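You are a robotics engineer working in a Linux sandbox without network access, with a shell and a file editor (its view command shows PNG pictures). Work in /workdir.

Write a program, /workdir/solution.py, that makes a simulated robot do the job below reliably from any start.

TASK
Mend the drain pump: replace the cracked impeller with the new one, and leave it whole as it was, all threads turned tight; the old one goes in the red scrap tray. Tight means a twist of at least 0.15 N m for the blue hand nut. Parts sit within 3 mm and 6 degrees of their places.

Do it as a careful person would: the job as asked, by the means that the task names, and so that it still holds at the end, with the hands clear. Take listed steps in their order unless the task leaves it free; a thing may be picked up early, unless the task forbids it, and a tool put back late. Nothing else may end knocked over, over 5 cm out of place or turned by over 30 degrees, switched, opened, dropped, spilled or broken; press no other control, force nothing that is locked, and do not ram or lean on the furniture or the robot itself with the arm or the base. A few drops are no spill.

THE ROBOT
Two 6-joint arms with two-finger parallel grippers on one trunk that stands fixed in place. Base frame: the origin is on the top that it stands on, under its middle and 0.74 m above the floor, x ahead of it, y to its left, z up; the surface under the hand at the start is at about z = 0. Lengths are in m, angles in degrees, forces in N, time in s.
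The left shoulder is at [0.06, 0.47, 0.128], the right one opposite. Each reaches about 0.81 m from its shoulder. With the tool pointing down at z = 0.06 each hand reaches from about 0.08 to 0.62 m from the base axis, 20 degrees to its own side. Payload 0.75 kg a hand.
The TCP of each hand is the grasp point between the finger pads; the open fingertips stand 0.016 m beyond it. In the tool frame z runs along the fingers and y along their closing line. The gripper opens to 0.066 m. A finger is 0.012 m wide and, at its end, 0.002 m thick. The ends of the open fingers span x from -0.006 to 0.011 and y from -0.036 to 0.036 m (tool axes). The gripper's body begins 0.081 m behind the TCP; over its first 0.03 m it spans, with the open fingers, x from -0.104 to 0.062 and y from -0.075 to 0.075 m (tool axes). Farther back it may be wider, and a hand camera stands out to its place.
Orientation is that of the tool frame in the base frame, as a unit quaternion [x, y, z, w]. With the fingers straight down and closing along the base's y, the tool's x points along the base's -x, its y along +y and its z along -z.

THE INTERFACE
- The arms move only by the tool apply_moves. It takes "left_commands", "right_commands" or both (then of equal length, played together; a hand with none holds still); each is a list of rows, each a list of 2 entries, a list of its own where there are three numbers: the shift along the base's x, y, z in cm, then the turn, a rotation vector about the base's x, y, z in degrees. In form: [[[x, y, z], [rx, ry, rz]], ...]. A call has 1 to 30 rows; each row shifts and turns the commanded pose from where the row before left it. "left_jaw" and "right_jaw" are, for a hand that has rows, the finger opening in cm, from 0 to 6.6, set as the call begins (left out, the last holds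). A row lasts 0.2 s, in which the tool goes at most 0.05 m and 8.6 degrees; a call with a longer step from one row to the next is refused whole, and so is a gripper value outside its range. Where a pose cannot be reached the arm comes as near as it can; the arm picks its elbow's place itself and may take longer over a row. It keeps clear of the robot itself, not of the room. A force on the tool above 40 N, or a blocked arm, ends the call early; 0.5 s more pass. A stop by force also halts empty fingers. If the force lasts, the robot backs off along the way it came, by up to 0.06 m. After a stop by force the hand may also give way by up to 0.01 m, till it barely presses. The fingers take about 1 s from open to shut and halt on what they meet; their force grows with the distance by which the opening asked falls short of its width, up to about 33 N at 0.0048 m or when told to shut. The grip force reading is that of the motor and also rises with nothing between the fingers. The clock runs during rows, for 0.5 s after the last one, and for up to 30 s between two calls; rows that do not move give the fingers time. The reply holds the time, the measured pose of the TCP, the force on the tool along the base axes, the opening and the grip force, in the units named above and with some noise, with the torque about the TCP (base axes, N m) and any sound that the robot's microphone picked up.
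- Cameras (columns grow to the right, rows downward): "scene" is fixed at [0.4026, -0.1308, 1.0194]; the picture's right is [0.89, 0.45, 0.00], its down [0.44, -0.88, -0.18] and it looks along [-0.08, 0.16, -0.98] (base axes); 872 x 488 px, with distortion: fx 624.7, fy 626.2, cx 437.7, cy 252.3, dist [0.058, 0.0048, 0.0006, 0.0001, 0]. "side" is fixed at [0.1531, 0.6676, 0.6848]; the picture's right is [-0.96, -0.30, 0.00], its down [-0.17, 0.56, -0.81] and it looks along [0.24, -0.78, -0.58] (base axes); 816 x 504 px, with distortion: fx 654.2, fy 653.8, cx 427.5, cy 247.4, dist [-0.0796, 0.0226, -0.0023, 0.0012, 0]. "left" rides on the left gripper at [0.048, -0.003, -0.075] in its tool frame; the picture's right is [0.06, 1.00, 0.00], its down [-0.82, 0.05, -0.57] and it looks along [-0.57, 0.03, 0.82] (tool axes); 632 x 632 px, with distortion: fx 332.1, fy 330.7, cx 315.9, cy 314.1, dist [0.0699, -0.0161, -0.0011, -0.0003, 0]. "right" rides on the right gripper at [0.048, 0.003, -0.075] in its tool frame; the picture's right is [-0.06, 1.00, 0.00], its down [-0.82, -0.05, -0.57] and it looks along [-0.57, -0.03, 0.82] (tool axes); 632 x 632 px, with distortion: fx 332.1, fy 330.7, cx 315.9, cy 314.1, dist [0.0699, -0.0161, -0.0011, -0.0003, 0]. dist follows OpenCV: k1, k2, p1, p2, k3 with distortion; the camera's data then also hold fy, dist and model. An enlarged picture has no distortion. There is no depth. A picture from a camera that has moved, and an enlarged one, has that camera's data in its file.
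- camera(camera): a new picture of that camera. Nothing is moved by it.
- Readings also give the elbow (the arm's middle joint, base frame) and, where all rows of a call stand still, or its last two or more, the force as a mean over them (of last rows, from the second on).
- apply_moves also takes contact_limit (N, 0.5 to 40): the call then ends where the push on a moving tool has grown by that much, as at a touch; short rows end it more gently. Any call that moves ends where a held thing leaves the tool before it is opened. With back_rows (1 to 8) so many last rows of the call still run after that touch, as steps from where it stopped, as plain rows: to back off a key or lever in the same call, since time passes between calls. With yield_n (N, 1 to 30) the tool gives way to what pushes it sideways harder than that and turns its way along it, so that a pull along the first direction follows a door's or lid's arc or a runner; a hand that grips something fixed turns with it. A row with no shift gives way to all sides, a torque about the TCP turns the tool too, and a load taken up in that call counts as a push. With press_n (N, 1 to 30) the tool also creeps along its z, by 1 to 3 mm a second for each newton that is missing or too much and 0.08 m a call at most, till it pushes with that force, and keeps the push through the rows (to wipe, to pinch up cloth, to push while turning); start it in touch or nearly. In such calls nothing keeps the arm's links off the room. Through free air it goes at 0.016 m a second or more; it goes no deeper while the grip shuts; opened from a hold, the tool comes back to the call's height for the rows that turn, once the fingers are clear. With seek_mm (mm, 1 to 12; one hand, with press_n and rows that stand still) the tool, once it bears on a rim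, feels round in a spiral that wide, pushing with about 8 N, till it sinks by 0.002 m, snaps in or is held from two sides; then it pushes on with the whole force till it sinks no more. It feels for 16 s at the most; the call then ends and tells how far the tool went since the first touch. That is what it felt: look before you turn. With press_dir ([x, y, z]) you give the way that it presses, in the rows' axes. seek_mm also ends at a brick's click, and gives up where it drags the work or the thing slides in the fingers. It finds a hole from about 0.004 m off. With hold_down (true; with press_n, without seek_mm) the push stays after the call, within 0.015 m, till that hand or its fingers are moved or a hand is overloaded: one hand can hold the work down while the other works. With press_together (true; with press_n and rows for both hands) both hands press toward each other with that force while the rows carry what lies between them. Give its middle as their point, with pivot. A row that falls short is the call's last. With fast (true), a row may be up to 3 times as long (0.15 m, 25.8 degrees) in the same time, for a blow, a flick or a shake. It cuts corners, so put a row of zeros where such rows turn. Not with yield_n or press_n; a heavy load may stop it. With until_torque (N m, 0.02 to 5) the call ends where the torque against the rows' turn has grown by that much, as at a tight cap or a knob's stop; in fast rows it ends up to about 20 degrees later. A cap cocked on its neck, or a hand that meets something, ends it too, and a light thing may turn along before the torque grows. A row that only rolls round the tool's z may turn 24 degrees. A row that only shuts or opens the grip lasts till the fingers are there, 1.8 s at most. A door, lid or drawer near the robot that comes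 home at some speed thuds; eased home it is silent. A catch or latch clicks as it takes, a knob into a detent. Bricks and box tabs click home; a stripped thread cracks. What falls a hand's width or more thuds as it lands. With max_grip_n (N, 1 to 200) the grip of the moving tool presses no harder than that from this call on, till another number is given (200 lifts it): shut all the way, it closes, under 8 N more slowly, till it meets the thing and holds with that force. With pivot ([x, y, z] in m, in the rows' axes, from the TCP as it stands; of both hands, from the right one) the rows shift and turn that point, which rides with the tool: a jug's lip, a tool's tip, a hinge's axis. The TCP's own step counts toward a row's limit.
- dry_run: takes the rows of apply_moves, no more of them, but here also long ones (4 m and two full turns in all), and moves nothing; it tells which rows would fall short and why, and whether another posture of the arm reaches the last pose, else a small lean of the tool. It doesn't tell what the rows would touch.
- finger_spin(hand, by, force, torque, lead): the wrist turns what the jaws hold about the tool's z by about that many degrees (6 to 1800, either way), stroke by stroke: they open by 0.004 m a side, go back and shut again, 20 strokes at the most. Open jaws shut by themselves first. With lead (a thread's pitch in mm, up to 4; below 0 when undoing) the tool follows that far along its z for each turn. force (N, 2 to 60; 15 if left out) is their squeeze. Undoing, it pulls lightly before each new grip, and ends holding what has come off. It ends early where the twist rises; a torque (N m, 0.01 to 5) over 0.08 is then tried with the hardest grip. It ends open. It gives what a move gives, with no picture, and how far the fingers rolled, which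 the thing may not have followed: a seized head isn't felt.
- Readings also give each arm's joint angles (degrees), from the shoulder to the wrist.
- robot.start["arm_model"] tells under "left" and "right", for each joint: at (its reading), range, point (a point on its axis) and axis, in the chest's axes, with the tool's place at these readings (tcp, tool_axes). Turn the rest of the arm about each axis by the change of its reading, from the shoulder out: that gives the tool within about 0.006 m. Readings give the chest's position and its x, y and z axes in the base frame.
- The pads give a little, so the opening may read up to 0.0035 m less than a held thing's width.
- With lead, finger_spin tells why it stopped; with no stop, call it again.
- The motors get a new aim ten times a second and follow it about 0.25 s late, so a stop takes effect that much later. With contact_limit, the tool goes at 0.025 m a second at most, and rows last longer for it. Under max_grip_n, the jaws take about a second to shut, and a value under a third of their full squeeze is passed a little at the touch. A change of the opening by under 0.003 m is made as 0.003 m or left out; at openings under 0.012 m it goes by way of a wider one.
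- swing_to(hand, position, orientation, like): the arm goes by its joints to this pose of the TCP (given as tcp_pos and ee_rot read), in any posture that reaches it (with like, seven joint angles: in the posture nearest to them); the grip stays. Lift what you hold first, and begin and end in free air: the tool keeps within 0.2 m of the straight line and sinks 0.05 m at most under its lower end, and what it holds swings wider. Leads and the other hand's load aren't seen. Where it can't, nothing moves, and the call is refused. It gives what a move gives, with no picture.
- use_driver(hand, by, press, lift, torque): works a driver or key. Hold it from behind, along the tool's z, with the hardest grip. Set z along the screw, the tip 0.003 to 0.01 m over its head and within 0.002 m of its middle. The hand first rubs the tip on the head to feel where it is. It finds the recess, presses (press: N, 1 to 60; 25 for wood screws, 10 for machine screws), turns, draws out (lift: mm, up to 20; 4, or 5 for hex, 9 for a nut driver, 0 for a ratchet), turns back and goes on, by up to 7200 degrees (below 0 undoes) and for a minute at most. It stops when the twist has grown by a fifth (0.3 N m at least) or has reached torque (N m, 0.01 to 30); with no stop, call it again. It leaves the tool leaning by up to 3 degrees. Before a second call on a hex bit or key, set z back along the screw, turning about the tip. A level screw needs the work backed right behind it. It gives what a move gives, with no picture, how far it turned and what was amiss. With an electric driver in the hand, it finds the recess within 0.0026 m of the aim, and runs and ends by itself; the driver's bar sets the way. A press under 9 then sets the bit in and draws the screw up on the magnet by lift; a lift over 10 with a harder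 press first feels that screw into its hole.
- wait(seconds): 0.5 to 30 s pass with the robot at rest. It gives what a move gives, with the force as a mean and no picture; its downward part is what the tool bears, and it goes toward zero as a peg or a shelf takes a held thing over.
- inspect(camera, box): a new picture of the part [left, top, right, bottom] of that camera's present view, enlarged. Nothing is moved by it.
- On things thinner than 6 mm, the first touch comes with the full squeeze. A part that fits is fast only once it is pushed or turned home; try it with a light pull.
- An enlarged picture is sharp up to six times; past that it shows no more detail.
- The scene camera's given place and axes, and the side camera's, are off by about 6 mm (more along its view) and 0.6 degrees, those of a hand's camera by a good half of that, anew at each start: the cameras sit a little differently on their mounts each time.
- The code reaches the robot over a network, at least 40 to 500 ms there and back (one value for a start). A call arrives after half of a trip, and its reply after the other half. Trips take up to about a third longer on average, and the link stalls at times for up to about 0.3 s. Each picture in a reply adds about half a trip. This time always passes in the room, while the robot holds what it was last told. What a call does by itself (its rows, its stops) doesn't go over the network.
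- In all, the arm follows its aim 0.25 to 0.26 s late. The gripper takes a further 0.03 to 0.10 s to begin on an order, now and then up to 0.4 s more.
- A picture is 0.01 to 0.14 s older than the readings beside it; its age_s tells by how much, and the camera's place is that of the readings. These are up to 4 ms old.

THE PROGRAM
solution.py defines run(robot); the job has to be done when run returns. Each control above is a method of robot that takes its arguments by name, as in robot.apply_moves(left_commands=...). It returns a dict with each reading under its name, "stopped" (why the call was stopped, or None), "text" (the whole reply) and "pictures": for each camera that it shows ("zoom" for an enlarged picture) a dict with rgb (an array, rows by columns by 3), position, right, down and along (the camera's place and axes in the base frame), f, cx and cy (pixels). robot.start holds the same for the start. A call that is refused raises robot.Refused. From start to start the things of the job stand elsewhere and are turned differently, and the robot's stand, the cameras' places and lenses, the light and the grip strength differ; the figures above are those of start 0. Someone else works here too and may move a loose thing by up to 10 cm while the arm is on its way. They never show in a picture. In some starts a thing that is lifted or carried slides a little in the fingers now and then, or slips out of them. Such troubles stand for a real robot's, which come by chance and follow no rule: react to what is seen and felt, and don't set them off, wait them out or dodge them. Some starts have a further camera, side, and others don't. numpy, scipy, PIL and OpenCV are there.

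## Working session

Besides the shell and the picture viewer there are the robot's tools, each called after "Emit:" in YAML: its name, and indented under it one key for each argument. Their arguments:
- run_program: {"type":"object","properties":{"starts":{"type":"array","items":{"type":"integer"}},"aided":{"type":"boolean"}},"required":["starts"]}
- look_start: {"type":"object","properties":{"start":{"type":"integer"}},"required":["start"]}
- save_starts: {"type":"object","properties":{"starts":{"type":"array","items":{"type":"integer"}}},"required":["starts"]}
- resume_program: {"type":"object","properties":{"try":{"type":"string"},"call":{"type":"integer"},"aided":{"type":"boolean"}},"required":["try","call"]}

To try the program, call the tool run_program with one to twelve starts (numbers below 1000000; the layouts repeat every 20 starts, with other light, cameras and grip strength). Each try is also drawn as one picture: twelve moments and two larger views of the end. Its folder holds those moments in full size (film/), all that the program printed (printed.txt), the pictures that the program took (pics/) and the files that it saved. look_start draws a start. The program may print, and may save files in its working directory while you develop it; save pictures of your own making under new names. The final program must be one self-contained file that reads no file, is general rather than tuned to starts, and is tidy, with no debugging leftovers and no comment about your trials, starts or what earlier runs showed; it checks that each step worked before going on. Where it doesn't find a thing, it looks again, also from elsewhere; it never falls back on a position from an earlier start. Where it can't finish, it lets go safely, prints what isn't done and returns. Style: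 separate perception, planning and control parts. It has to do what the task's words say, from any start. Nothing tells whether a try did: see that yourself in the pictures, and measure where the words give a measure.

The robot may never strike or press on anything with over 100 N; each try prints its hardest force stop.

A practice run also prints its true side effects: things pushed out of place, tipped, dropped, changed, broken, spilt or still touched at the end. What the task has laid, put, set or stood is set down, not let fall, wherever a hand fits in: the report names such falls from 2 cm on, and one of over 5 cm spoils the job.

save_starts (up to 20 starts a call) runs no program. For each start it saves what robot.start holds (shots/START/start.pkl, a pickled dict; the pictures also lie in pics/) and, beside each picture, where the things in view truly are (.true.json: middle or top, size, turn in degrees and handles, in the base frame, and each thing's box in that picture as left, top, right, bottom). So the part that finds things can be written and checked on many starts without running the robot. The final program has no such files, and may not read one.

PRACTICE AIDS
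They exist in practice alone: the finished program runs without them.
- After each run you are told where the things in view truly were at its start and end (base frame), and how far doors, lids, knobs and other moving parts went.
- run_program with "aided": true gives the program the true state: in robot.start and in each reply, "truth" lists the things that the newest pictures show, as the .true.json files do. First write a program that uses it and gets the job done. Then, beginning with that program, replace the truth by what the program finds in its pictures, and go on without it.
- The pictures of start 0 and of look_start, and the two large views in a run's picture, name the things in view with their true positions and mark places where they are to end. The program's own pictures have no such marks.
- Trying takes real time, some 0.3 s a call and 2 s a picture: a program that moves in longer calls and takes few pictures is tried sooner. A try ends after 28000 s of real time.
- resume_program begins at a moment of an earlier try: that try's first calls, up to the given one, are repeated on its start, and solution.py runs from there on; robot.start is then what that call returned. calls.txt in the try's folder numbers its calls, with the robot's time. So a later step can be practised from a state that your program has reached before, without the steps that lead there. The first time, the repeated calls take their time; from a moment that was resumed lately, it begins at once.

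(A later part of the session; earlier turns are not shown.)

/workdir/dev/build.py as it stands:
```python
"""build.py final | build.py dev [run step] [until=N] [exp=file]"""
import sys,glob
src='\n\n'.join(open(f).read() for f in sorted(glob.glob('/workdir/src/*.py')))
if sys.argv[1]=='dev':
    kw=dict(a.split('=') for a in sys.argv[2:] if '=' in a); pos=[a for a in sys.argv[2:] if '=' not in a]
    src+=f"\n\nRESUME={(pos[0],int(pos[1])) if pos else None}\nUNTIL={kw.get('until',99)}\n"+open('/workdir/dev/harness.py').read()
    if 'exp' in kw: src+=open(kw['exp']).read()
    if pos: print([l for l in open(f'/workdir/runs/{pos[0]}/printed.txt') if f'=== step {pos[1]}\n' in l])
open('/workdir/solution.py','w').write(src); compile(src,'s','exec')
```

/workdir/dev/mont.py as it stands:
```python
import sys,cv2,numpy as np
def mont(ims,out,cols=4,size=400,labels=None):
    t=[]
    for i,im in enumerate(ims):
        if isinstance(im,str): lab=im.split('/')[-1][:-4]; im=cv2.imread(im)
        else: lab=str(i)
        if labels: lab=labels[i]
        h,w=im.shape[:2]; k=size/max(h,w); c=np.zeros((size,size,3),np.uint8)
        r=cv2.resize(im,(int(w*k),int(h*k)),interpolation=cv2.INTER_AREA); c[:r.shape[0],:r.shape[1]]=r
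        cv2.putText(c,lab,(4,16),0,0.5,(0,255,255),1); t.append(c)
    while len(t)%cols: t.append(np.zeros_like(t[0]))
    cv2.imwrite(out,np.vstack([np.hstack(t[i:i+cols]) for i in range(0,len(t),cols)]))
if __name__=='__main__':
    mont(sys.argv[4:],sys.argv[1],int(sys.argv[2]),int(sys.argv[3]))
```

View /workdir/v/m.png

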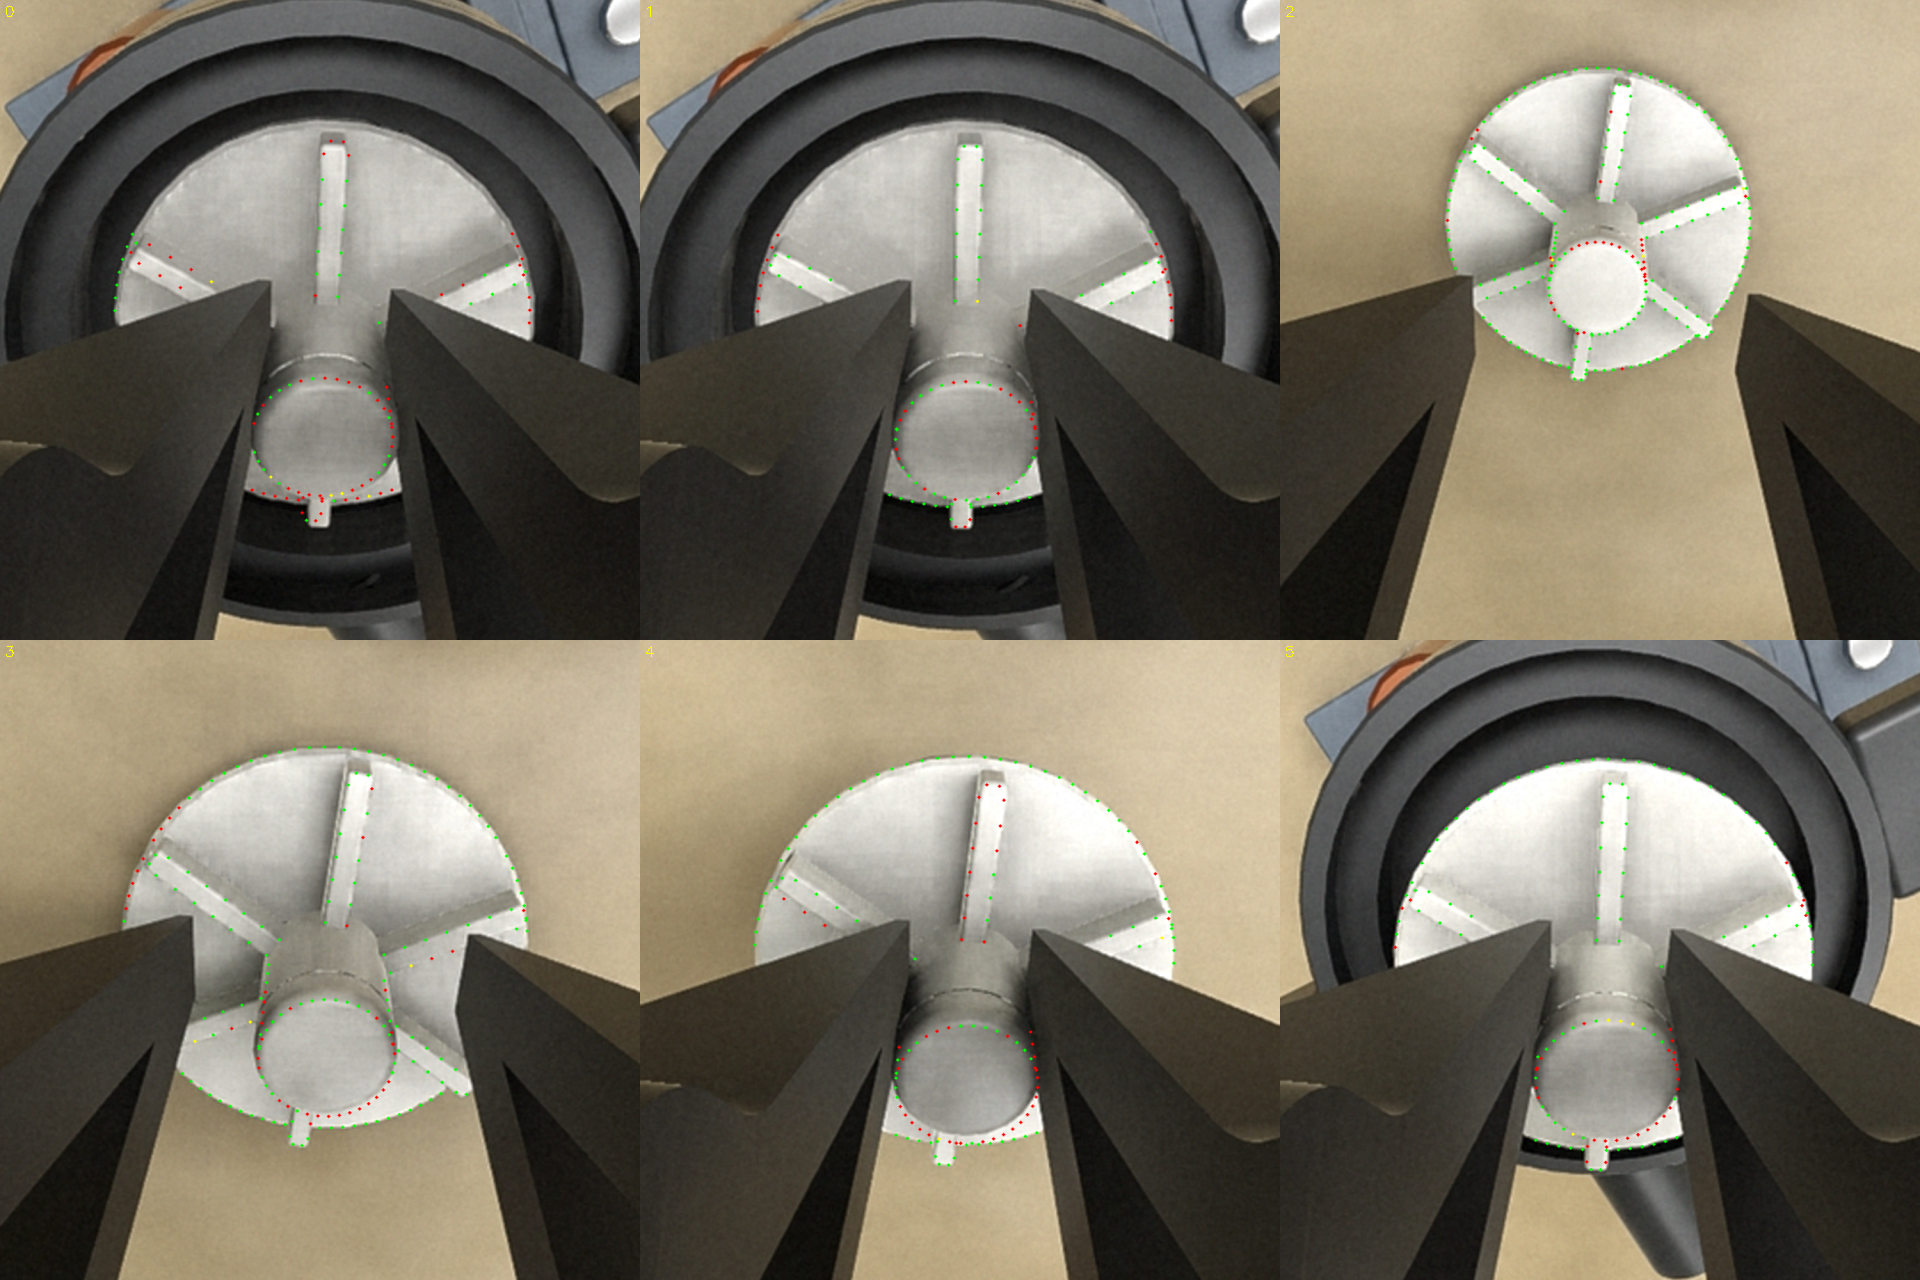

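```bash
cd /workdir; wc -l src/*.py dev/harness.py dev/build.py dev/lib.py; cat src/10_geometry.py src/20_shapes.py
```

```text
   97 src/10_geometry.py
  211 src/20_shapes.py
  158 src/30_perception.py
   92 src/32_finding.py
   97 src/34_parts.py
  155 src/40_planning.py
  179 src/50_control.py
  268 src/60_job.py
   74 dev/harness.py
    9 dev/build.py
   50 dev/lib.py
 1390 total
"""Mend the drain pump.

The two hand nuts, the cover and the sieve are taken off and set down, the cracked impeller goes
into the scrap tray, the new one goes on the shaft, and the pump is closed again.

Lengths are in millimetres and angles in degrees. A pose is a 4 x 4 matrix, in the robot's base
frame unless its name says otherwise.
"""
from copy import copy
from dataclasses import dataclass
from functools import cached_property
from itertools import accumulate, product
from typing import Callable

import cv2
import numpy as np
from scipy.spatial import ConvexHull
from scipy.spatial.transform import Rotation


# ======================================================================================
# Geometry
# ======================================================================================

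DOWN = np.diag([-1.0, 1.0, -1.0, 1.0])  # the tool with its fingers pointing down


def shift(x=0.0, y=0.0, z=0.0):
    pose = np.eye(4)
    pose[:3, 3] = x, y, z
    return pose


def turn(x=0.0, y=0.0, z=0.0):
    pose = np.eye(4)
    pose[:3, :3] = Rotation.from_rotvec([x, y, z], degrees=True).as_matrix()
    return pose


def turn_of(pose):
    """The rotation vector of a pose."""
    return Rotation.from_matrix(pose[:3, :3]).as_rotvec(degrees=True)


def from_axes(axes, position):
    pose = shift(*position)
    left, _, right = np.linalg.svd(np.transpose(axes))
    pose[:3, :3] = left @ right
    return pose


def inverse(pose):
    return np.linalg.inv(pose)


def transform(pose, points):
    return points @ pose[:3, :3].T + pose[:3, 3]


def placed(pose, position):
    """The same orientation at another position."""
    return shift(*(position - pose[:3, 3])) @ pose


def stepped(pose, move, rotation):
    """A pose turned about its own origin and shifted, both along the base's axes."""
    return placed(turn(*rotation) @ pose, pose[:3, 3] + move)


def step_between(start, end):
    return end[:3, 3] - start[:3, 3], turn_of(end @ inverse(start))


def heading(pose):
    """How far a pose is turned about the vertical, leaving its tilt aside."""
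    return np.degrees(np.arctan2(pose[1, 0] - pose[0, 1], pose[0, 0] + pose[1, 1]))


def tilt(pose):
    return np.degrees(np.arccos(np.clip(pose[2, 2], -1, 1)))


def levelled(pose):
    return shift(*pose[:3, 3]) @ turn(z=heading(pose))


def wrap(angle, period=360):
    return (angle + period / 2) % period - period / 2


def apart(first, second):
    """The horizontal distance between two poses."""
    return np.linalg.norm(first[:2, 3] - second[:2, 3])


def unit(vectors):
    return vectors / (np.linalg.norm(vectors, axis=-1, keepdims=True) + 1e-12)
# ======================================================================================
# Shapes of the pump, its parts and the gripper
# ======================================================================================

NO_EDGES = np.zeros((0, 6))  # an edge sample is a point followed by the edge's direction there


def ring(radius, z, x=0.0, y=0.0):
    angles = np.linspace(0, 2 * np.pi, int(16 + 3 * radius), endpoint=False)
    cos, sin, zero = np.cos(angles), np.sin(angles), 0 * angles
    return np.c_[x + radius * cos, y + radius * sin, z + zero, -sin, cos, zero]


def line(start, end, spacing=2.5):
    start, run = np.array(start, float), np.subtract(end, start)
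    count = max(2, int(np.linalg.norm(run) / spacing))
    shares = (np.arange(count)[:, None] + 0.5) / count
    return np.c_[start + shares * run, np.tile(unit(run), (count, 1))]


def moved_edges(pose, edges):
    return np.c_[transform(pose, edges[:, :3]), edges[:, 3:] @ pose[:3, :3].T]


class Cylinder:
    """An upright cylinder or tube; `shows` names those of its edges that show in pictures."""

    def __init__(self, radius, bottom, top, x=0.0, y=0.0, bore=0.0, shows="top bottom side"):
        self.radius, self.bottom, self.top, self.bore = radius, bottom, top, bore
        self.middle, self.shows = np.array([x, y], float), shows.split()
        self.rings = {"top": ring(radius, top, x, y), "bottom": ring(radius, bottom, x, y),
                      "bore": ring(bore, top, x, y)}
        self.edges = np.vstack([NO_EDGES] + [self.rings.get(name, NO_EDGES) for name in self.shows])
        self.corners = np.vstack([self.rings["top"], self.rings["bottom"]])[::3, :3]

    def silhouette(self, eye):
        """The edges that depend on where the eye is."""
        offset = eye[:2] - self.middle
        distance, edges = np.linalg.norm(offset), [NO_EDGES]
        if "outline" in self.shows:
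            facing = (self.rings["top"][:, :2] - self.middle) @ offset > self.radius ** 2
            edges += [self.rings["bottom"][facing], self.rings["top"][~facing]]
        if "side" in self.shows and distance > 1.1 * self.radius:
            angles = np.arctan2(offset[1], offset[0]) + np.array([-1, 1]) * np.arccos(self.radius / distance)
            feet = self.middle + self.radius * np.c_[np.cos(angles), np.sin(angles)]
            edges += [line((*foot, self.bottom), (*foot, self.top)) for foot in feet]
        return np.vstack(edges)

    def distance(self, points):
        aside = np.linalg.norm(points[:, :2] - self.middle, axis=1) - self.radius
        return np.maximum(aside, np.maximum(points[:, 2] - self.top, self.bottom - points[:, 2]))

    def covers(self, points):
        radius = np.linalg.norm(points[:, :2] - self.middle, axis=1)
        in_wall = (radius < self.radius - 0.3) & ((radius > self.bore + 0.3) | (self.bore == 0))
        return in_wall & (points[:, 2] > self.bottom - 0.1) & (points[:, 2] < self.top + 0.1)

    def hides(self, eye, points, growth):
        rays, offset = points - eye + 1e-9, eye[:2] - self.middle
        square, mixed = (rays[:, :2] ** 2).sum(1), rays[:, :2] @ offset

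        def crossings(radius):
            root = np.sqrt(np.maximum(mixed ** 2 - square * (offset @ offset - radius ** 2), 0))
            return (-mixed - root) / square, (-mixed + root) / square

        levels = (np.array([[self.bottom - growth], [self.top + growth]]) - eye[2]) / rays[:, 2]
        enter, leave = crossings(self.radius + growth)
        enter, leave = np.maximum(enter, levels.min(0)).clip(0), np.minimum(leave, levels.max(0)).clip(None, 1)
        if not self.bore:
            return enter < leave
        into_bore, out_of_bore = crossings(self.bore - growth)
        return (enter < leave) & ((into_bore > enter) | (out_of_bore < leave))


class Hull:
    """A convex solid, given by its corners."""

    def __init__(self, corners, edges=NO_EDGES):
        self.corners, self.edges = np.array(corners, float), edges
        self.faces = np.unique(ConvexHull(self.corners).equations.round(6), axis=0)

    def silhouette(self, eye):
        return NO_EDGES

    def distance(self, points):
        return (points @ self.faces[:, :3].T + self.faces[:, 3]).max(1)

    def covers(self, points):
        slack = np.where(np.abs(self.faces[:, 2]) > 0.9, 0.1, -0.3)
        return (points @ self.faces[:, :3].T + self.faces[:, 3] < slack).all(1)

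    def hides(self, eye, points, growth):
        rates = (points - eye) @ self.faces[:, :3].T + 1e-9
        shares = (growth - self.faces[:, :3] @ eye - self.faces[:, 3]) / rates
        return np.where(rates < 0, shares, 0).max(1) < np.where(rates > 0, shares, 1).min(1).clip(None, 1)


def box(xs, ys, zs, shows="top bottom", angle=0.0):
    corners = [(xs[0], ys[0]), (xs[1], ys[0]), (xs[1], ys[1]), (xs[0], ys[1])]
    levels = [{"bottom": zs[0], "top": zs[1]}[name] for name in shows.split()]
    edges = [line((*corners[k - 1], z), (*corners[k], z)) for k in range(4) for z in levels]
    pose = turn(z=angle)
    return Hull(transform(pose, np.array(list(product(xs, ys, zs)), float)),
                moved_edges(pose, np.vstack([NO_EDGES] + edges)))


class Shape:
    """A rigid body made of solids, with further edges (`marks`) on its surface."""

    def __init__(self, *solids, marks=NO_EDGES):
        self.solids = solids
        edges = np.vstack([NO_EDGES] + [solid.edges for solid in solids])
        for solid in solids:
            edges = edges[~solid.covers(edges[:, :3])]
        self.edges = np.vstack([edges, marks])
        self.corners = np.vstack([marks[:, :3]] + [solid.corners for solid in solids])

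    def outline(self, eye):
        return np.vstack([self.edges] + [solid.silhouette(eye) for solid in self.solids])

    def distance(self, points):
        return min(solid.distance(points).min() for solid in self.solids)

    def hides(self, eye, points, growth):
        hidden = np.zeros(len(points), bool)
        for solid in self.solids:
            hidden |= solid.hides(eye, points, growth)
        return hidden


# The pump's frame lies on the table under the shaft, with the studs along y and the outlet along x.
# A part's frame lies in the middle of its underside.
STUD_Y = 66.0
SIDES = (1, -1)
PUMP = Shape(
    Cylinder(40, 88, 94, bore=36.5, shows="top bore side"),
    Cylinder(40, 72, 88, bore=31, shows="bottom bore side"),
    Cylinder(39, 72, 78, shows=""),
    Cylinder(3, 78, 97.1, shows="side"),
    Cylinder(1.85, 97.1, 98.3, shows="top"),
    box((-40, 40), (-50, 50), (0, 5.5)),
    box((-11.6, 11.6), (-72.2, 72.2), (0, 5)),
    box((-21, 24), (-41, 41), (5, 52), shows=""),
    box((39, 72), (-23, -6), (72, 90), shows=""),
    *[solid for side in SIDES for solid in (
        box((-12, 12), (38.5 * side, 79 * side), (86.1, 92.7)),
        Cylinder(3, 92.7, 117.1, y=STUD_Y * side, shows="side"),
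        Cylinder(1.95, 117.1, 118.3, y=STUD_Y * side, shows="top"),
        Cylinder(4.5, 5, 8.8, y=62 * side, shows="top"),
        Cylinder(11.5, 5, 46, x=-28, y=16 * side, shows="top"))])
COVER = Shape(
    Cylinder(40, 0, 6),
    box((-12, 12), (-79, 79), (0, 6)),
    Cylinder(24.3, 6, 36.3, shows="top side"),
    Cylinder(13.35, 36.3, 54.3, bore=10.85, shows="top bore side"),
    marks=np.vstack([ring(4.05, 6, y=STUD_Y * side) for side in SIDES]))
SIEVE = Shape(
    Cylinder(35.4, 0, 4.3, shows="outline"),
    Cylinder(16, 4.3, 26, shows=""),
    Cylinder(16.5, 26, 29.7, shows="top"))
IMPELLER = Shape(
    Cylinder(26.4, 0, 3, shows="outline"),
    Cylinder(8, 3, 26.7, shows="top side"),
    *[box((7, 25.5), (-1.5, 1.5), (3, 9), shows="top", angle=angle) for angle in range(30, 360, 60)])
NUT = Shape(
    Cylinder(7.5, 0, 11, shows="bottom side"),
    Cylinder(13.5, 11, 25.4, shows="top bottom side"),
    marks=ring(3.2, 26))
IMPELLER_SEAT, SIEVE_SEAT, COVER_SEAT = shift(z=78), shift(z=88), shift(z=94)
NUT_SEATS = [shift(y=STUD_Y * side, z=100) for side in SIDES]
CLOSED_PUMP = [(PUMP, np.eye(4)), (COVER, COVER_SEAT), *[(NUT, seat) for seat in NUT_SEATS]]
TRAY = Shape(*[wall for side in SIDES for wall in (
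    box((65 * side, 70 * side), (-60, 60), (0, 35)), box((-70, 70), (55 * side, 60 * side), (0, 35)))])
TRAY_FLOOR = 3.0
TRUNK = (Shape(Cylinder(60, 0, 60, shows=""), Cylinder(35, 60, 600, shows="")), shift(x=-30))
FULL_OPENING = 66.0


def easel(width):
    """The leaflet's stand, with its front edge along y."""
    profile = [(-8, 0), (200, 0), (200, 275), (85, 275)]
    return Shape(Hull([(x, side * width / 2, z) for x, z in profile for side in SIDES]))


def fingers(opening):
    """Both fingers in the tool's frame, as what hides a part of the hand camera's view."""
    blade = [(8.7, 0, 15.6), (8.7, 2, 15.6), (-1.1, 0, 15.6), (-1.1, 2, 15.6),
             (20, 5.5, -40), (20, 26, -40), (-28, 7.5, -58), (-28, 30, -58), (20, 7.5, -58)]
    root = [(x, y, z) for x, z in ((20, -40), (27, -46), (30, -54), (27, -64), (-20, -64), (-20, -50))
            for y in (7, 40)]
    return Shape(*[Hull([(x, side * (opening / 2 + y), z) for x, y, z in corners])
                   for side in SIDES for corners in (blade, root)])


def finger_edges(opening):
    """Those edges of the fingers that stand out against the table."""
    edges = [((8.7, -0.06, 15.6), (-1.1, -0.06, 15.6)), ((-1.1, -0.06, 15.6), (-16.3, 4.17, -25.7)),
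             ((8.7, 1.92, 15.6), (15.9, 17.85, -20.7))]
    return Shape(marks=np.vstack([
        line(*[(x, side * (opening / 2 + y), z) for x, y, z in ends], spacing=1)[1:-1]
        for side in SIDES for ends in edges]))


def gripper_points(opening):
    """Points on the underside of the gripper, in the tool's frame, for keeping it clear of things."""
    finger_rings = [(-8, 11, 11, -4), (-17, 17, 19, -22), (-28, 30, 40, -46)]
    on_fingers = [(x, side * (opening / 2 + y), z) for back, front, width, z in finger_rings
                  for side, x, y in product(SIDES, np.linspace(back, front, 5), np.linspace(0, width, 4))]
    on_camera = product((35, 50, 65), (-15, 0, 15), (-60,))
    on_body = product(np.linspace(-104, 62, 13), np.linspace(-75, 75, 12), (-81,))
    return np.array([*on_fingers, *on_camera, *on_body], float)
```

```bash
cd /workdir; cat src/30_perception.py src/32_finding.py
```

```text
# ======================================================================================
# Perception: fitting shapes to the edges in a picture
# ======================================================================================

BEIGE = (0.09, -0.22, 5.0)  # the table's usual tints


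class View:
    """An undistorted picture, with the pose of its camera and the bodies (`screens`) known to stand in it."""

    def __init__(self, picture):
        self.rgb = np.asarray(picture["rgb"], np.float32)
        self.size = np.array(self.rgb.shape[1::-1])
        self.focal = np.array([picture["f"], picture.get("fy", picture["f"])], float)
        self.centre = np.array([picture["cx"], picture["cy"]]) - 0.5
        self.camera = from_axes([picture["right"], picture["down"], picture["along"]],
                                1000 * np.array(picture["position"]))
        self.tones = cv2.GaussianBlur(24 * np.sqrt(self.rgb + 8), (0, 0), 0.8)
        self.screens, self.gate = [], np.ones(self.rgb.shape[:2], np.float32)

    @cached_property
    def tints(self):
        """How much redder, bluer and lighter than the table each pixel is, as logarithms."""
        logs = np.log(cv2.GaussianBlur(self.rgb, (0, 0), 1) + 4)
        tints = np.dstack([logs[..., 0] - logs[..., 1], logs[..., 2] - logs[..., 1], logs.mean(2)])
        table = tints[(np.abs(tints - BEIGE) < (0.22, 0.2, 1.2)).all(2) & (tints[..., 1] < tints[..., 0] - 0.15)]
        return np.moveaxis(tints - np.median(np.vstack([table[::7], BEIGE]), 0), 2, 0)

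    def mask(self, colour):
        return colour(*self.tints).astype(np.float32)

    def only(self, colour):
        """The same view, in which only those edges count that touch this colour."""
        view = copy(self)
        view.gate = cv2.dilate(self.mask(colour), np.ones((7, 7)))
        view.tints = self.tints
        return view

    def behind(self, *bodies):
        """The same view, with further bodies standing in it."""
        view = copy(self)
        view.screens = [*self.screens, *bodies]
        return view

    def pixels(self, points):
        local = transform(inverse(self.camera), points)
        return local[:, :2] / np.maximum(local[:, 2:], 0.1) * self.focal + self.centre

    def project(self, edges):
        """Where edge samples lie in the picture, and the normals across them."""
        pixels = self.pixels(edges[:, :3])
        along = unit(self.pixels(edges[:, :3] + 0.1 * edges[:, 3:]) - pixels)
        return pixels, np.c_[-along[:, 1], along[:, 0]]

    def contains(self, pixels, border=3):
        return ((pixels > border) & (pixels < self.size - 1 - border)).all(-1)

    def nearest_edges(self, pixels, normals, reach):
        """For each pixel the offset along its normal to the likeliest edge, and that edge's weight."""
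        offsets = np.arange(-reach - 2, reach + 2.1, 0.5)
        profiles = 0
        for aside in (-1.5, 1.5, 0):
            middles = pixels + aside * np.c_[normals[:, 1], -normals[:, 0]]
            spots = (middles[:, None] + offsets[:, None] * normals[:, None]).astype(np.float32)
            profiles += cv2.remap(self.tones, spots, None, cv2.INTER_CUBIC, borderMode=cv2.BORDER_REPLICATE) / 3
        slopes = np.linalg.norm(profiles[:, 2:] - profiles[:, :-2], axis=2)
        before, here, after, offsets = slopes[:, :-2], slopes[:, 1:-1], slopes[:, 2:], offsets[2:-2]
        allowed = cv2.remap(self.gate, spots, None, cv2.INTER_NEAREST)[:, 2:-2]
        peaks = allowed * (here > before) * (here >= after) * (here > 3)
        scores = peaks * np.sqrt(np.minimum(here, 40)) * np.exp(-0.5 * (offsets / (0.6 * reach)) ** 2)
        best = np.arange(len(pixels)), scores.argmax(1)
        refinement = 0.25 * (before - after)[best] / np.minimum((before - 2 * here + after)[best], -1e-6)
        found = scores[best] > 0
        return found * (offsets[best[1]] + refinement), found * np.minimum(here[best] / 15, 1)

    def edge_directions(self):
        """At half size: the doubled angle of each pixel's gradient, as a vector that fades where it is faint."""
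        small = cv2.resize(self.tones, None, fx=0.5, fy=0.5, interpolation=cv2.INTER_AREA)
        small = cv2.GaussianBlur(small, (0, 0), 1.2)
        across, down = cv2.Sobel(small, -1, 1, 0) / 8, cv2.Sobel(small, -1, 0, 1) / 8
        xx, xy, yy = (across * across).sum(2), (across * down).sum(2), (down * down).sum(2)
        return np.stack([xx - yy, 2 * xy]) / (xx + yy + 30) * cv2.resize(self.gate, xx.shape[::-1])


@dataclass
class Match:
    """A fitted pose, with the share of the shape's visible edge samples that lie on edges of the picture."""
    pose: np.ndarray
    quality: float
    samples: int


def visible_edges(view, bodies, pose):
    """The edge samples of `bodies` (shapes and their poses within `pose`) that nothing hides."""
    eye = view.camera[:3, 3]
    edges = np.vstack([moved_edges(place, shape.outline(transform(inverse(pose @ place), eye)))
                       for shape, place in bodies])
    points = transform(pose, edges[:, :3])
    seen = ((points - eye) @ view.camera[:3, 2] > 20) & view.contains(view.pixels(points))
    screens = [(shape, pose @ place, -0.1) for shape, place in bodies] + [(*body, 0.6) for body in view.screens]
    for shape, place, growth in screens:
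        into_shape = inverse(place)
        seen[seen] = ~shape.hides(transform(into_shape, eye), transform(into_shape, points[seen]), growth)
    return edges[seen]


def fit(view, bodies, guess, spread, reaches=(12, 8, 5, 3, 2, 2)):
    """Slides the bodies' edges onto those in the picture.

    `spread` tells how far the guess may be off: three shifts and three turns, along the base's axes.
    """
    pose, stiffness = guess, np.diag(1 / np.square(spread, dtype=float))
    for reach in reaches:
        edges = visible_edges(view, bodies, pose)
        if len(edges) < 20:
            return Match(guess, 0.0, 0)
        pixels, normals = view.project(moved_edges(pose, edges))
        offsets, weights = view.nearest_edges(pixels, normals, reach)
        targets = pixels + offsets[:, None] * normals
        for _ in range(4):
            points = transform(pose, edges[:, :3])
            pixels, depths = view.pixels(points), transform(inverse(view.camera), points)[:, 2:]
            misses = ((targets - pixels) * normals).sum(1)
            by_shift = np.c_[normals * view.focal, ((view.centre - pixels) * normals).sum(1)] / depths
            by_shift = by_shift @ view.camera[:3, :3].T
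            slopes = np.c_[by_shift, np.radians(np.cross(points - pose[:3, 3], by_shift))]
            trust = weights / (1 + (misses / (0.2 * reach)) ** 2) ** 2
            step = np.linalg.solve(slopes.T @ (trust[:, None] * slopes) + stiffness,
                                   slopes.T @ (trust * misses) - stiffness @ np.hstack(step_between(guess, pose)))
            pose = stepped(pose, step[:3], step[3:])
    return Match(pose, float(np.mean(weights * (np.abs(misses) < 1.2))), len(edges))


def search(view, bodies, guesses, spread, reach=30, keep=3):
    """Fits from guesses that may lie up to `reach` pixels aside, and returns the best match."""
    span = reach // 2
    directions = np.pad(view.edge_directions(), ((0, 0), (span, span), (span, span)))
    windows = np.lib.stride_tricks.sliding_window_view(directions, (2 * span + 1, 2 * span + 1), (1, 2))
    starts = []
    for guess in guesses:
        edges = moved_edges(guess, visible_edges(view, bodies, guess))
        edges = edges[::1 + len(edges) // 300]
        if len(edges) < 20:
            continue
        pixels, normals = view.project(edges)
        columns, rows = np.round(pixels / 2).astype(int).T
        doubled = np.array([normals[:, 0] ** 2 - normals[:, 1] ** 2, 2 * normals.prod(1)], np.float32)
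        scores = np.einsum("an,anij->ij", doubled, windows[:, rows, columns]) / len(edges)
        aside = 2 * (np.array(np.unravel_index(scores.argmax(), scores.shape))[::-1] - span)
        depth = transform(inverse(view.camera), edges[:, :3])[:, 2].mean()
        starts.append((scores.max(), shift(*view.camera[:3, :2] @ (aside / view.focal * depth)) @ guess))
    starts.sort(key=lambda start: -start[0])
    matches = [fit(view, bodies, start, spread) for _, start in starts[:keep]]
    return max(matches, key=lambda match: match.quality, default=Match(guesses[0], 0.0, 0))


def alone(shape):
    return [(shape, np.eye(4))]
# ======================================================================================
# Perception: finding things by their colour
# ======================================================================================

GRID_STEP = 2.0
GRID = np.stack(np.meshgrid(np.arange(-60, 760, GRID_STEP), np.arange(-600, 600, GRID_STEP), 0.0, indexing="ij"), -1)[:, :, 0]


def is_table(red, blue, light):
    return (np.abs(blue - red) < 0.15) & (np.abs(red) < 0.1) & (light > -0.7)


def is_blue(red, blue, light):
    return (blue - red > 0.5) & (blue > 0.25) & (light > -1.3)


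def is_green(red, blue, light):
    return (red < -0.25) & (blue < 0.15) & (light > -1.5)


def is_red(red, blue, light):
    return (red > 0.25) & (blue > 0) & (light > -1.8)


def is_brown(red, blue, light):
    return (red > 0.07) & (blue < 0.03) & (light > -2)


def is_grey(red, blue, light):
    return (blue - red > 0.15) & (blue - red < 0.5) & (light > -0.5)


def is_white(red, blue, light):
    return (blue - red > 0.12) & (blue - red < 0.5) & (light > -0.05)


def from_above(view, colour, height=0.0):
    """Where a colour shows on a level plane, as a map on the GRID."""
    pixels = view.pixels((GRID + (0, 0, height)).reshape(-1, 3)).reshape(*GRID.shape[:2], 2)
    return cv2.remap(view.mask(colour), pixels.astype(np.float32), None, cv2.INTER_LINEAR)


def mean_within(plan, radius, inner=0.0):
    """The mean of a map over a disc, or over a ring, round each of its cells."""
    offsets = GRID_STEP * np.arange(-int(radius / GRID_STEP), int(radius / GRID_STEP) + 1)
    distances = np.hypot(*np.meshgrid(offsets, offsets))
    kernel = ((distances <= radius) & (distances >= inner)).astype(np.float32)
    return cv2.filter2D(plan, -1, kernel / kernel.sum(), borderType=cv2.BORDER_CONSTANT)


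def patches(view, colour, radius, height, count=6):
    """The places of round patches of a colour on a level plane, the clearest first."""
    plan = from_above(view, colour, height)
    scores, places = mean_within(plan, radius) - mean_within(plan, radius + 14, radius + 4), []
    while len(places) < count and scores.max() > 0.25:
        place = GRID[np.unravel_index(scores.argmax(), scores.shape)]
        places.append(shift(*place))
        scores[np.linalg.norm(GRID - place, axis=2) < 1.5 * radius] = 0
    return places


def find_pump(view):
    """Matches for the closed pump at grey patches as large as its cover, the best first."""
    matches = []
    for place in patches(view, is_grey, 38, 108, count=4):
        guesses = [place @ turn(z=angle) for angle in range(0, 360, 10)]
        matches.append(search(view, CLOSED_PUMP, guesses, (10, 10, 3, 0.3, 0.3, 6), reach=12, keep=5))
    return sorted(matches, key=lambda match: -match.quality)


def find_tray(view):
    """The tray's pose, from the largest red patch, or None."""
    plan = (from_above(view, is_red, 28) > 0.5).astype(np.uint8)
    outlines = cv2.findContours(plan, cv2.RETR_EXTERNAL, cv2.CHAIN_APPROX_SIMPLE)[0]
    outline = max(outlines, key=cv2.contourArea, default=None)
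    if outline is None or cv2.contourArea(outline) * GRID_STEP ** 2 < 8000:
        return None
    (column, row), (width, height), angle = cv2.minAreaRect(outline)
    return shift(*GRID[round(row), round(column)]) @ turn(z=90 * (width > height) - angle)


def find_leaflet(view):
    """The leaflet as a body, from the nearest long line at which the table gives way to paper, or None."""
    paper, table = from_above(view, is_white) > 0.5, from_above(view, is_table) > 0.5
    front = paper & ~np.roll(paper, 2, 0) & np.roll(table, 6, 0) & (GRID[..., 0] > 300)
    lines = cv2.HoughLinesP(front.astype(np.uint8), 1, np.pi / 360, 60, minLineLength=100, maxLineGap=30)
    if lines is None:
        return None
    ends = [GRID[[line[1], line[3]], [line[0], line[2]]] for line in lines.reshape(-1, 4)]
    start, end = min(ends, key=lambda pair: pair[:, 0].mean() - 0.3 * np.ptp(pair[:, 1]))
    angle = wrap(np.degrees(np.arctan2(*(end - start)[1::-1])) + 90, 180)
    return easel(np.linalg.norm(end - start) + 50), shift(*(start + end) / 2) @ turn(z=angle)
```

```bash
cd /workdir; cat src/34_parts.py src/40_planning.py
```

```text
# ======================================================================================
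# Perception: the parts, and what is known of the bench
# ======================================================================================

@dataclass(eq=False)
class Part:
    name: str
    shape: Shape
    colour: Callable
    radius: float       # of the patch that it makes, seen from above
    grip_height: float  # of the TCP over its underside
    grip_width: float
    seat: np.ndarray    # its place in the pump's frame
    mouth: float        # the height in the pump at which it begins to slide onto its place
    period: float       # the turn after which it looks the same; 0 if it is round
    fitted: bool = True
    pose: np.ndarray = None

    @property
    def opening(self):
        return self.grip_width + 16

    def turned(self, pose, spacing):
        """The pose in all the headings that look different."""
        return [pose @ turn(z=angle) for angle in np.arange(0, max(self.period, 1), spacing)]


class Bench:
    """Where the pump, its parts and the other things stand."""

    def __init__(self):
        self.nuts = [Part("hand nut", NUT, is_blue, 13.5, 23.5, 27, seat, 118.3, 0) for seat in NUT_SEATS]
        self.cover = Part("cover", COVER, is_grey, 38, 55, 27, COVER_SEAT, 118.3, 180)
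        self.sieve = Part("sieve", SIEVE, is_green, 35, 26, 33, SIEVE_SEAT, 94, 0)
        self.old_impeller = Part("cracked impeller", IMPELLER, is_brown, 26, 27, 16, IMPELLER_SEAT, 98.3, 60)
        self.new_impeller = Part("new impeller", IMPELLER, is_white, 26, 27, 16, IMPELLER_SEAT, 98.3, 60, False)
        self.parts = [*self.nuts, self.cover, self.sieve, self.old_impeller, self.new_impeller]
        self.pump = self.tray = self.leaflet = self.bare = None

    def place_pump(self, pose):
        self.pump = pose
        for part in self.parts:
            if part.fitted:
                part.pose = pose @ part.seat

    def pump_bodies(self):
        """The pump with the parts that are in it, in its own frame."""
        return alone(PUMP) + [(part.shape, inverse(self.pump) @ part.pose) for part in self.parts if part.fitted]

    def bodies(self, but=None):
        bodies = [TRUNK, self.leaflet, (PUMP, self.pump), (TRAY, self.tray)]
        bodies += [(part.shape, part.pose) for part in self.parts if part is not but]
        return [body for body in bodies if body is not None and body[1] is not None]

    def clearance(self, points, but=None):
        """The least distance from the points to the table or to anything on it."""
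        return min(points[:, 2].min(), *[shape.distance(transform(inverse(pose), points))
                                         for shape, pose in self.bodies(but)])


def calibrate_eye(view, opening):
    """The camera's true pose on the tool, from where the fingers show; None if they don't show clearly."""
    guesses = [shift(*view.camera[:3, 2] * depth) @ view.tool for depth in (-8, -4, 0, 4, 8)]
    background = view.only(lambda red, blue, light: light > -1)
    background.screens = []
    match = search(background, alone(finger_edges(opening)), guesses, (5, 5, 5, 0.6, 0.6, 0.6), reach=40, keep=5)
    return inverse(match.pose) @ view.camera if match.quality > 0.93 else None


def match_part(view, part, guess, spread, reach):
    """The best match for a part near the guess, in any heading."""
    return search(view.only(part.colour), alone(part.shape), part.turned(guess, 7.5), spread, reach, keep=4)


def match_held(view, part, held):
    """The best match, in the tool's frame, for a part that may have slid or swivelled between the fingers."""
    into_tool = inverse(view.tool)
    view = view.only(part.colour)
    view.camera, view.screens = into_tool @ view.camera, [(shape, into_tool @ pose) for shape, pose in view.screens]
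    guesses = [shift(z=depth + 8) @ turn(y=swivel) @ shift(z=-8) @ centred(held)
               for depth, swivel in product((0, -2, 2), (0, -5, 5))]
    return search(view, alone(part.shape), guesses, (3, 0.6, 3, 0.3, 2, 4), reach=24, keep=5)


def centred(held):
    """A pose in the tool's frame as the flat fingers force it: the part's axis midway between them."""
    level = turn(x=np.degrees(np.arcsin(-held[1, 2])) * np.sign(-held[2, 2])) @ held
    return placed(level, held[:3, 3] * (1, 0, 1))


def stray_places(view, bench, part):
    """Patches of a part's colour that no other thing on the bench accounts for."""
    eye, height = view.camera[:3, 3], part.shape.corners[:, 2].mean()
    places = patches(view, part.colour, part.radius, height)
    return [place for place in places if not any(
        shape.hides(transform(inverse(pose), eye), transform(inverse(pose), place[None, :3, 3]), 4)[0]
        for shape, pose in bench.bodies(but=part))]
# ======================================================================================
# Planning: postures, grasps and paths
# ======================================================================================

MOVING_JOINTS = [0, 1, 3, 4, 5, 6]  # the third of the seven readings belongs to no joint
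ROLL_LIMIT = 162.0                  # how far the last joint is used, either way


class Arm:
    """The kinematics of one arm."""

    def __init__(self, model, chest):
        self.start = np.array(model["at"])[MOVING_JOINTS]
        self.ranges = np.array(model["range"])[MOVING_JOINTS] + (6, -6)
        self.points = 1000 * (np.array(model["point"])[MOVING_JOINTS] + chest)
        self.axes = unit(np.array(model["axis"])[MOVING_JOINTS])
        self.tool = from_axes(model["tool_axes"], 1000 * np.add(model["tcp"], chest))
        self.shoulder, elbow, wrist = self.points[[1, 2, 4]]
        self.reach = np.linalg.norm(elbow - self.shoulder) + np.linalg.norm(wrist - elbow) - 7
        self.wrist = transform(inverse(self.tool), wrist)
        self.roll_sign = np.sign(self.axes[5] @ self.tool[:3, 2])

    def links(self, joints):
        links = np.tile(np.eye(4), (6, 1, 1))
        links[:, :3, :3] = Rotation.from_rotvec(self.axes * (joints - self.start)[:, None], degrees=True).as_matrix()
        links[:, :3, 3] = self.points - np.einsum("nij,nj->ni", links[:, :3, :3], self.points)
        return np.array(list(accumulate(links, np.matmul)))

    def pose(self, joints):
        return self.links(joints)[-1] @ self.tool

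    def solve(self, pose, joints):
        """The joint angles for a pose, starting from the given ones."""
        for _ in range(40):
            links = self.links(joints)
            reached = links[-1] @ self.tool
            miss = np.hstack(step_between(reached, pose))
            if np.abs(miss).max() < 1e-3:
                break
            axes = np.einsum("nij,nj->ni", links[:, :3, :3], self.axes)
            points = np.einsum("nij,nj->ni", links[:, :3, :3], self.points) + links[:, :3, 3]
            slopes = np.c_[np.radians(np.cross(axes, reached[:3, 3] - points)), axes]
            step = np.linalg.solve(slopes @ slopes.T + 1e-3 * np.eye(6), slopes @ miss)
            joints = joints + step * min(1, 20 / np.abs(step).max())
        return joints

    def stretch(self, pose):
        return np.linalg.norm(transform(pose, self.wrist) - self.shoulder)

    def posture(self, pose):
        """The joint angles for a pose, or None if the arm can't take it up with ease."""
        if self.stretch(pose) > self.reach or np.linalg.norm(pose[:2, 3] - self.shoulder[:2]) < 200:
            return None
        joints = wrap(self.solve(pose, self.start))
        in_range = ((self.ranges[:, 0] < joints) & (joints < self.ranges[:, 1])).all()
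        reached = np.abs(self.pose(joints) - pose).max() < 0.1
        return joints if in_range and reached and joints[4] > 12 else None

    def raised(self, joints, height):
        """The posture with the tool lifted to a height, and drawn in as far as the arm's length asks."""
        pose = self.pose(joints)
        pose = shift(z=max(0, height - pose[2, 3])) @ pose
        outward = transform(pose, self.wrist) - self.shoulder
        excess = np.linalg.norm(outward[:2]) - np.sqrt(max(self.reach ** 2 - outward[2] ** 2, 0))
        return self.solve(shift(*-unit(outward[:2]) * max(0, excess)) @ pose, joints)

    def sweep(self, postures, stride=30.0):
        """Evenly spaced postures along straight moves of the joints."""
        path = []
        for start, end in zip(postures, postures[1:]):
            length = np.linalg.norm(self.pose(end)[:3, 3] - self.pose(start)[:3, 3])
            count = int(max(1, np.ceil(length / stride), np.ceil(np.abs(end - start).max() / 7)))
            path += [start + (end - start) * (k + 1) / count for k in range(count)]
        return path


@dataclass
class Plan:
    """How a part gets from where it is to its goal."""
    hand: object
    hold: np.ndarray  # the tool's pose in the part's frame
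    lean: float
    goal: np.ndarray


def hold_on(part, angle, lean):
    """The tool's pose in a part's frame, leaning about the line along which the fingers close."""
    return turn(z=angle) @ shift(z=part.grip_height - 8) @ turn(y=lean) @ shift(z=8) @ DOWN


def headroom(bench, part, pose):
    """How far a part is lifted straight up from a pose: clear of the pump, or till the fingers clear the table's things."""
    return part.mouth + 6 - pose[2, 3] if pose[2, 3] > 60 else 45.0


def awkwardness(arm, tool):
    return 0.1 * max(0, arm.stretch(tool) - 520) + 0.04 * abs(heading(tool @ DOWN))


def workable(bench, arm, part, pose, hold):
    """Whether the arm can lift a part from a pose, or lower it there, with the gripper clear of everything."""
    tools = [shift(z=height) @ pose @ hold for height in (headroom(bench, part, pose), 0)]
    if any(arm.posture(tool) is None for tool in tools):
        return False
    points = gripper_points(part.opening)
    return bench.clearance(np.vstack([transform(tool, points) for tool in tools]), but=part) > 6


def plan_transfer(bench, hands, part, goals, leans):
    """The easiest way to take a part to one of the goals; `goals` gives those for an arm, the best first."""
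    options = []
    for hand in hands:
        ends = goals(hand.arm)
        for lean, angle in product(leans, range(0, 360, 15)):
            hold = hold_on(part, angle - heading(part.pose), lean)
            if hand.arm.stretch(part.pose @ hold) < hand.arm.reach:
                cost = 0.5 * abs(lean) + awkwardness(hand.arm, part.pose @ hold)
                options += [(cost + awkwardness(hand.arm, goal @ hold) + 0.01 * rank, Plan(hand, hold, lean, goal))
                            for rank, goal in enumerate(ends) if hand.arm.stretch(goal @ hold) < hand.arm.reach]
    verdicts = {}

    def works(hand, pose, hold):
        key = hand.side, (pose @ hold).round(2).tobytes()
        if key not in verdicts:
            verdicts[key] = workable(bench, hand.arm, part, pose, hold)
        return verdicts[key]

    for _, plan in sorted(options, key=lambda option: option[0]):
        if works(plan.hand, part.pose, plan.hold) and works(plan.hand, plan.goal, plan.hold):
            return plan
    return None


def free_spots(bench, arm, part, count=8):
    """Places on the bare table to set a part down, handy but well away from other things, the best first."""
    upright = turn(z=heading(part.pose))
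    footprint = transform(upright, part.shape.corners[::2])
    roomy = mean_within(bench.bare, np.abs(footprint[:, :2]).max() + 15) > 0.9
    distances = np.linalg.norm(GRID[..., :2] - arm.shoulder[:2], axis=2)
    spots = []
    for place in GRID[::10, ::10][(roomy & (distances > 250) & (distances < 470) & (GRID[..., 0] > 80))[::10, ::10]]:
        gap = min(shape.distance(transform(inverse(pose), footprint + place)) for shape, pose in bench.bodies(but=part))
        if gap > 25:
            spots.append((abs(apart(shift(*place), bench.pump) - 200) + 8 * max(0, 60 - gap), shift(*place) @ upright))
    return [spot for _, spot in sorted(spots, key=lambda spot: spot[0])[:count]]


def plan_path(bench, arm, start, end, points, load=None):
    """The lowest path to a posture over the end, on which the points, given in the tool's frame, stay clear."""
    for height in range(60, 380, 20):
        over_start, over_end = arm.raised(start, height), arm.raised(end, height)
        crossing = [over_start, *arm.sweep([over_start, over_end], stride=15)]
        if bench.clearance(np.vstack([transform(arm.pose(joints), points) for joints in crossing]), load) > 20:
            break
    return arm.sweep([start, over_start, over_end])
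```

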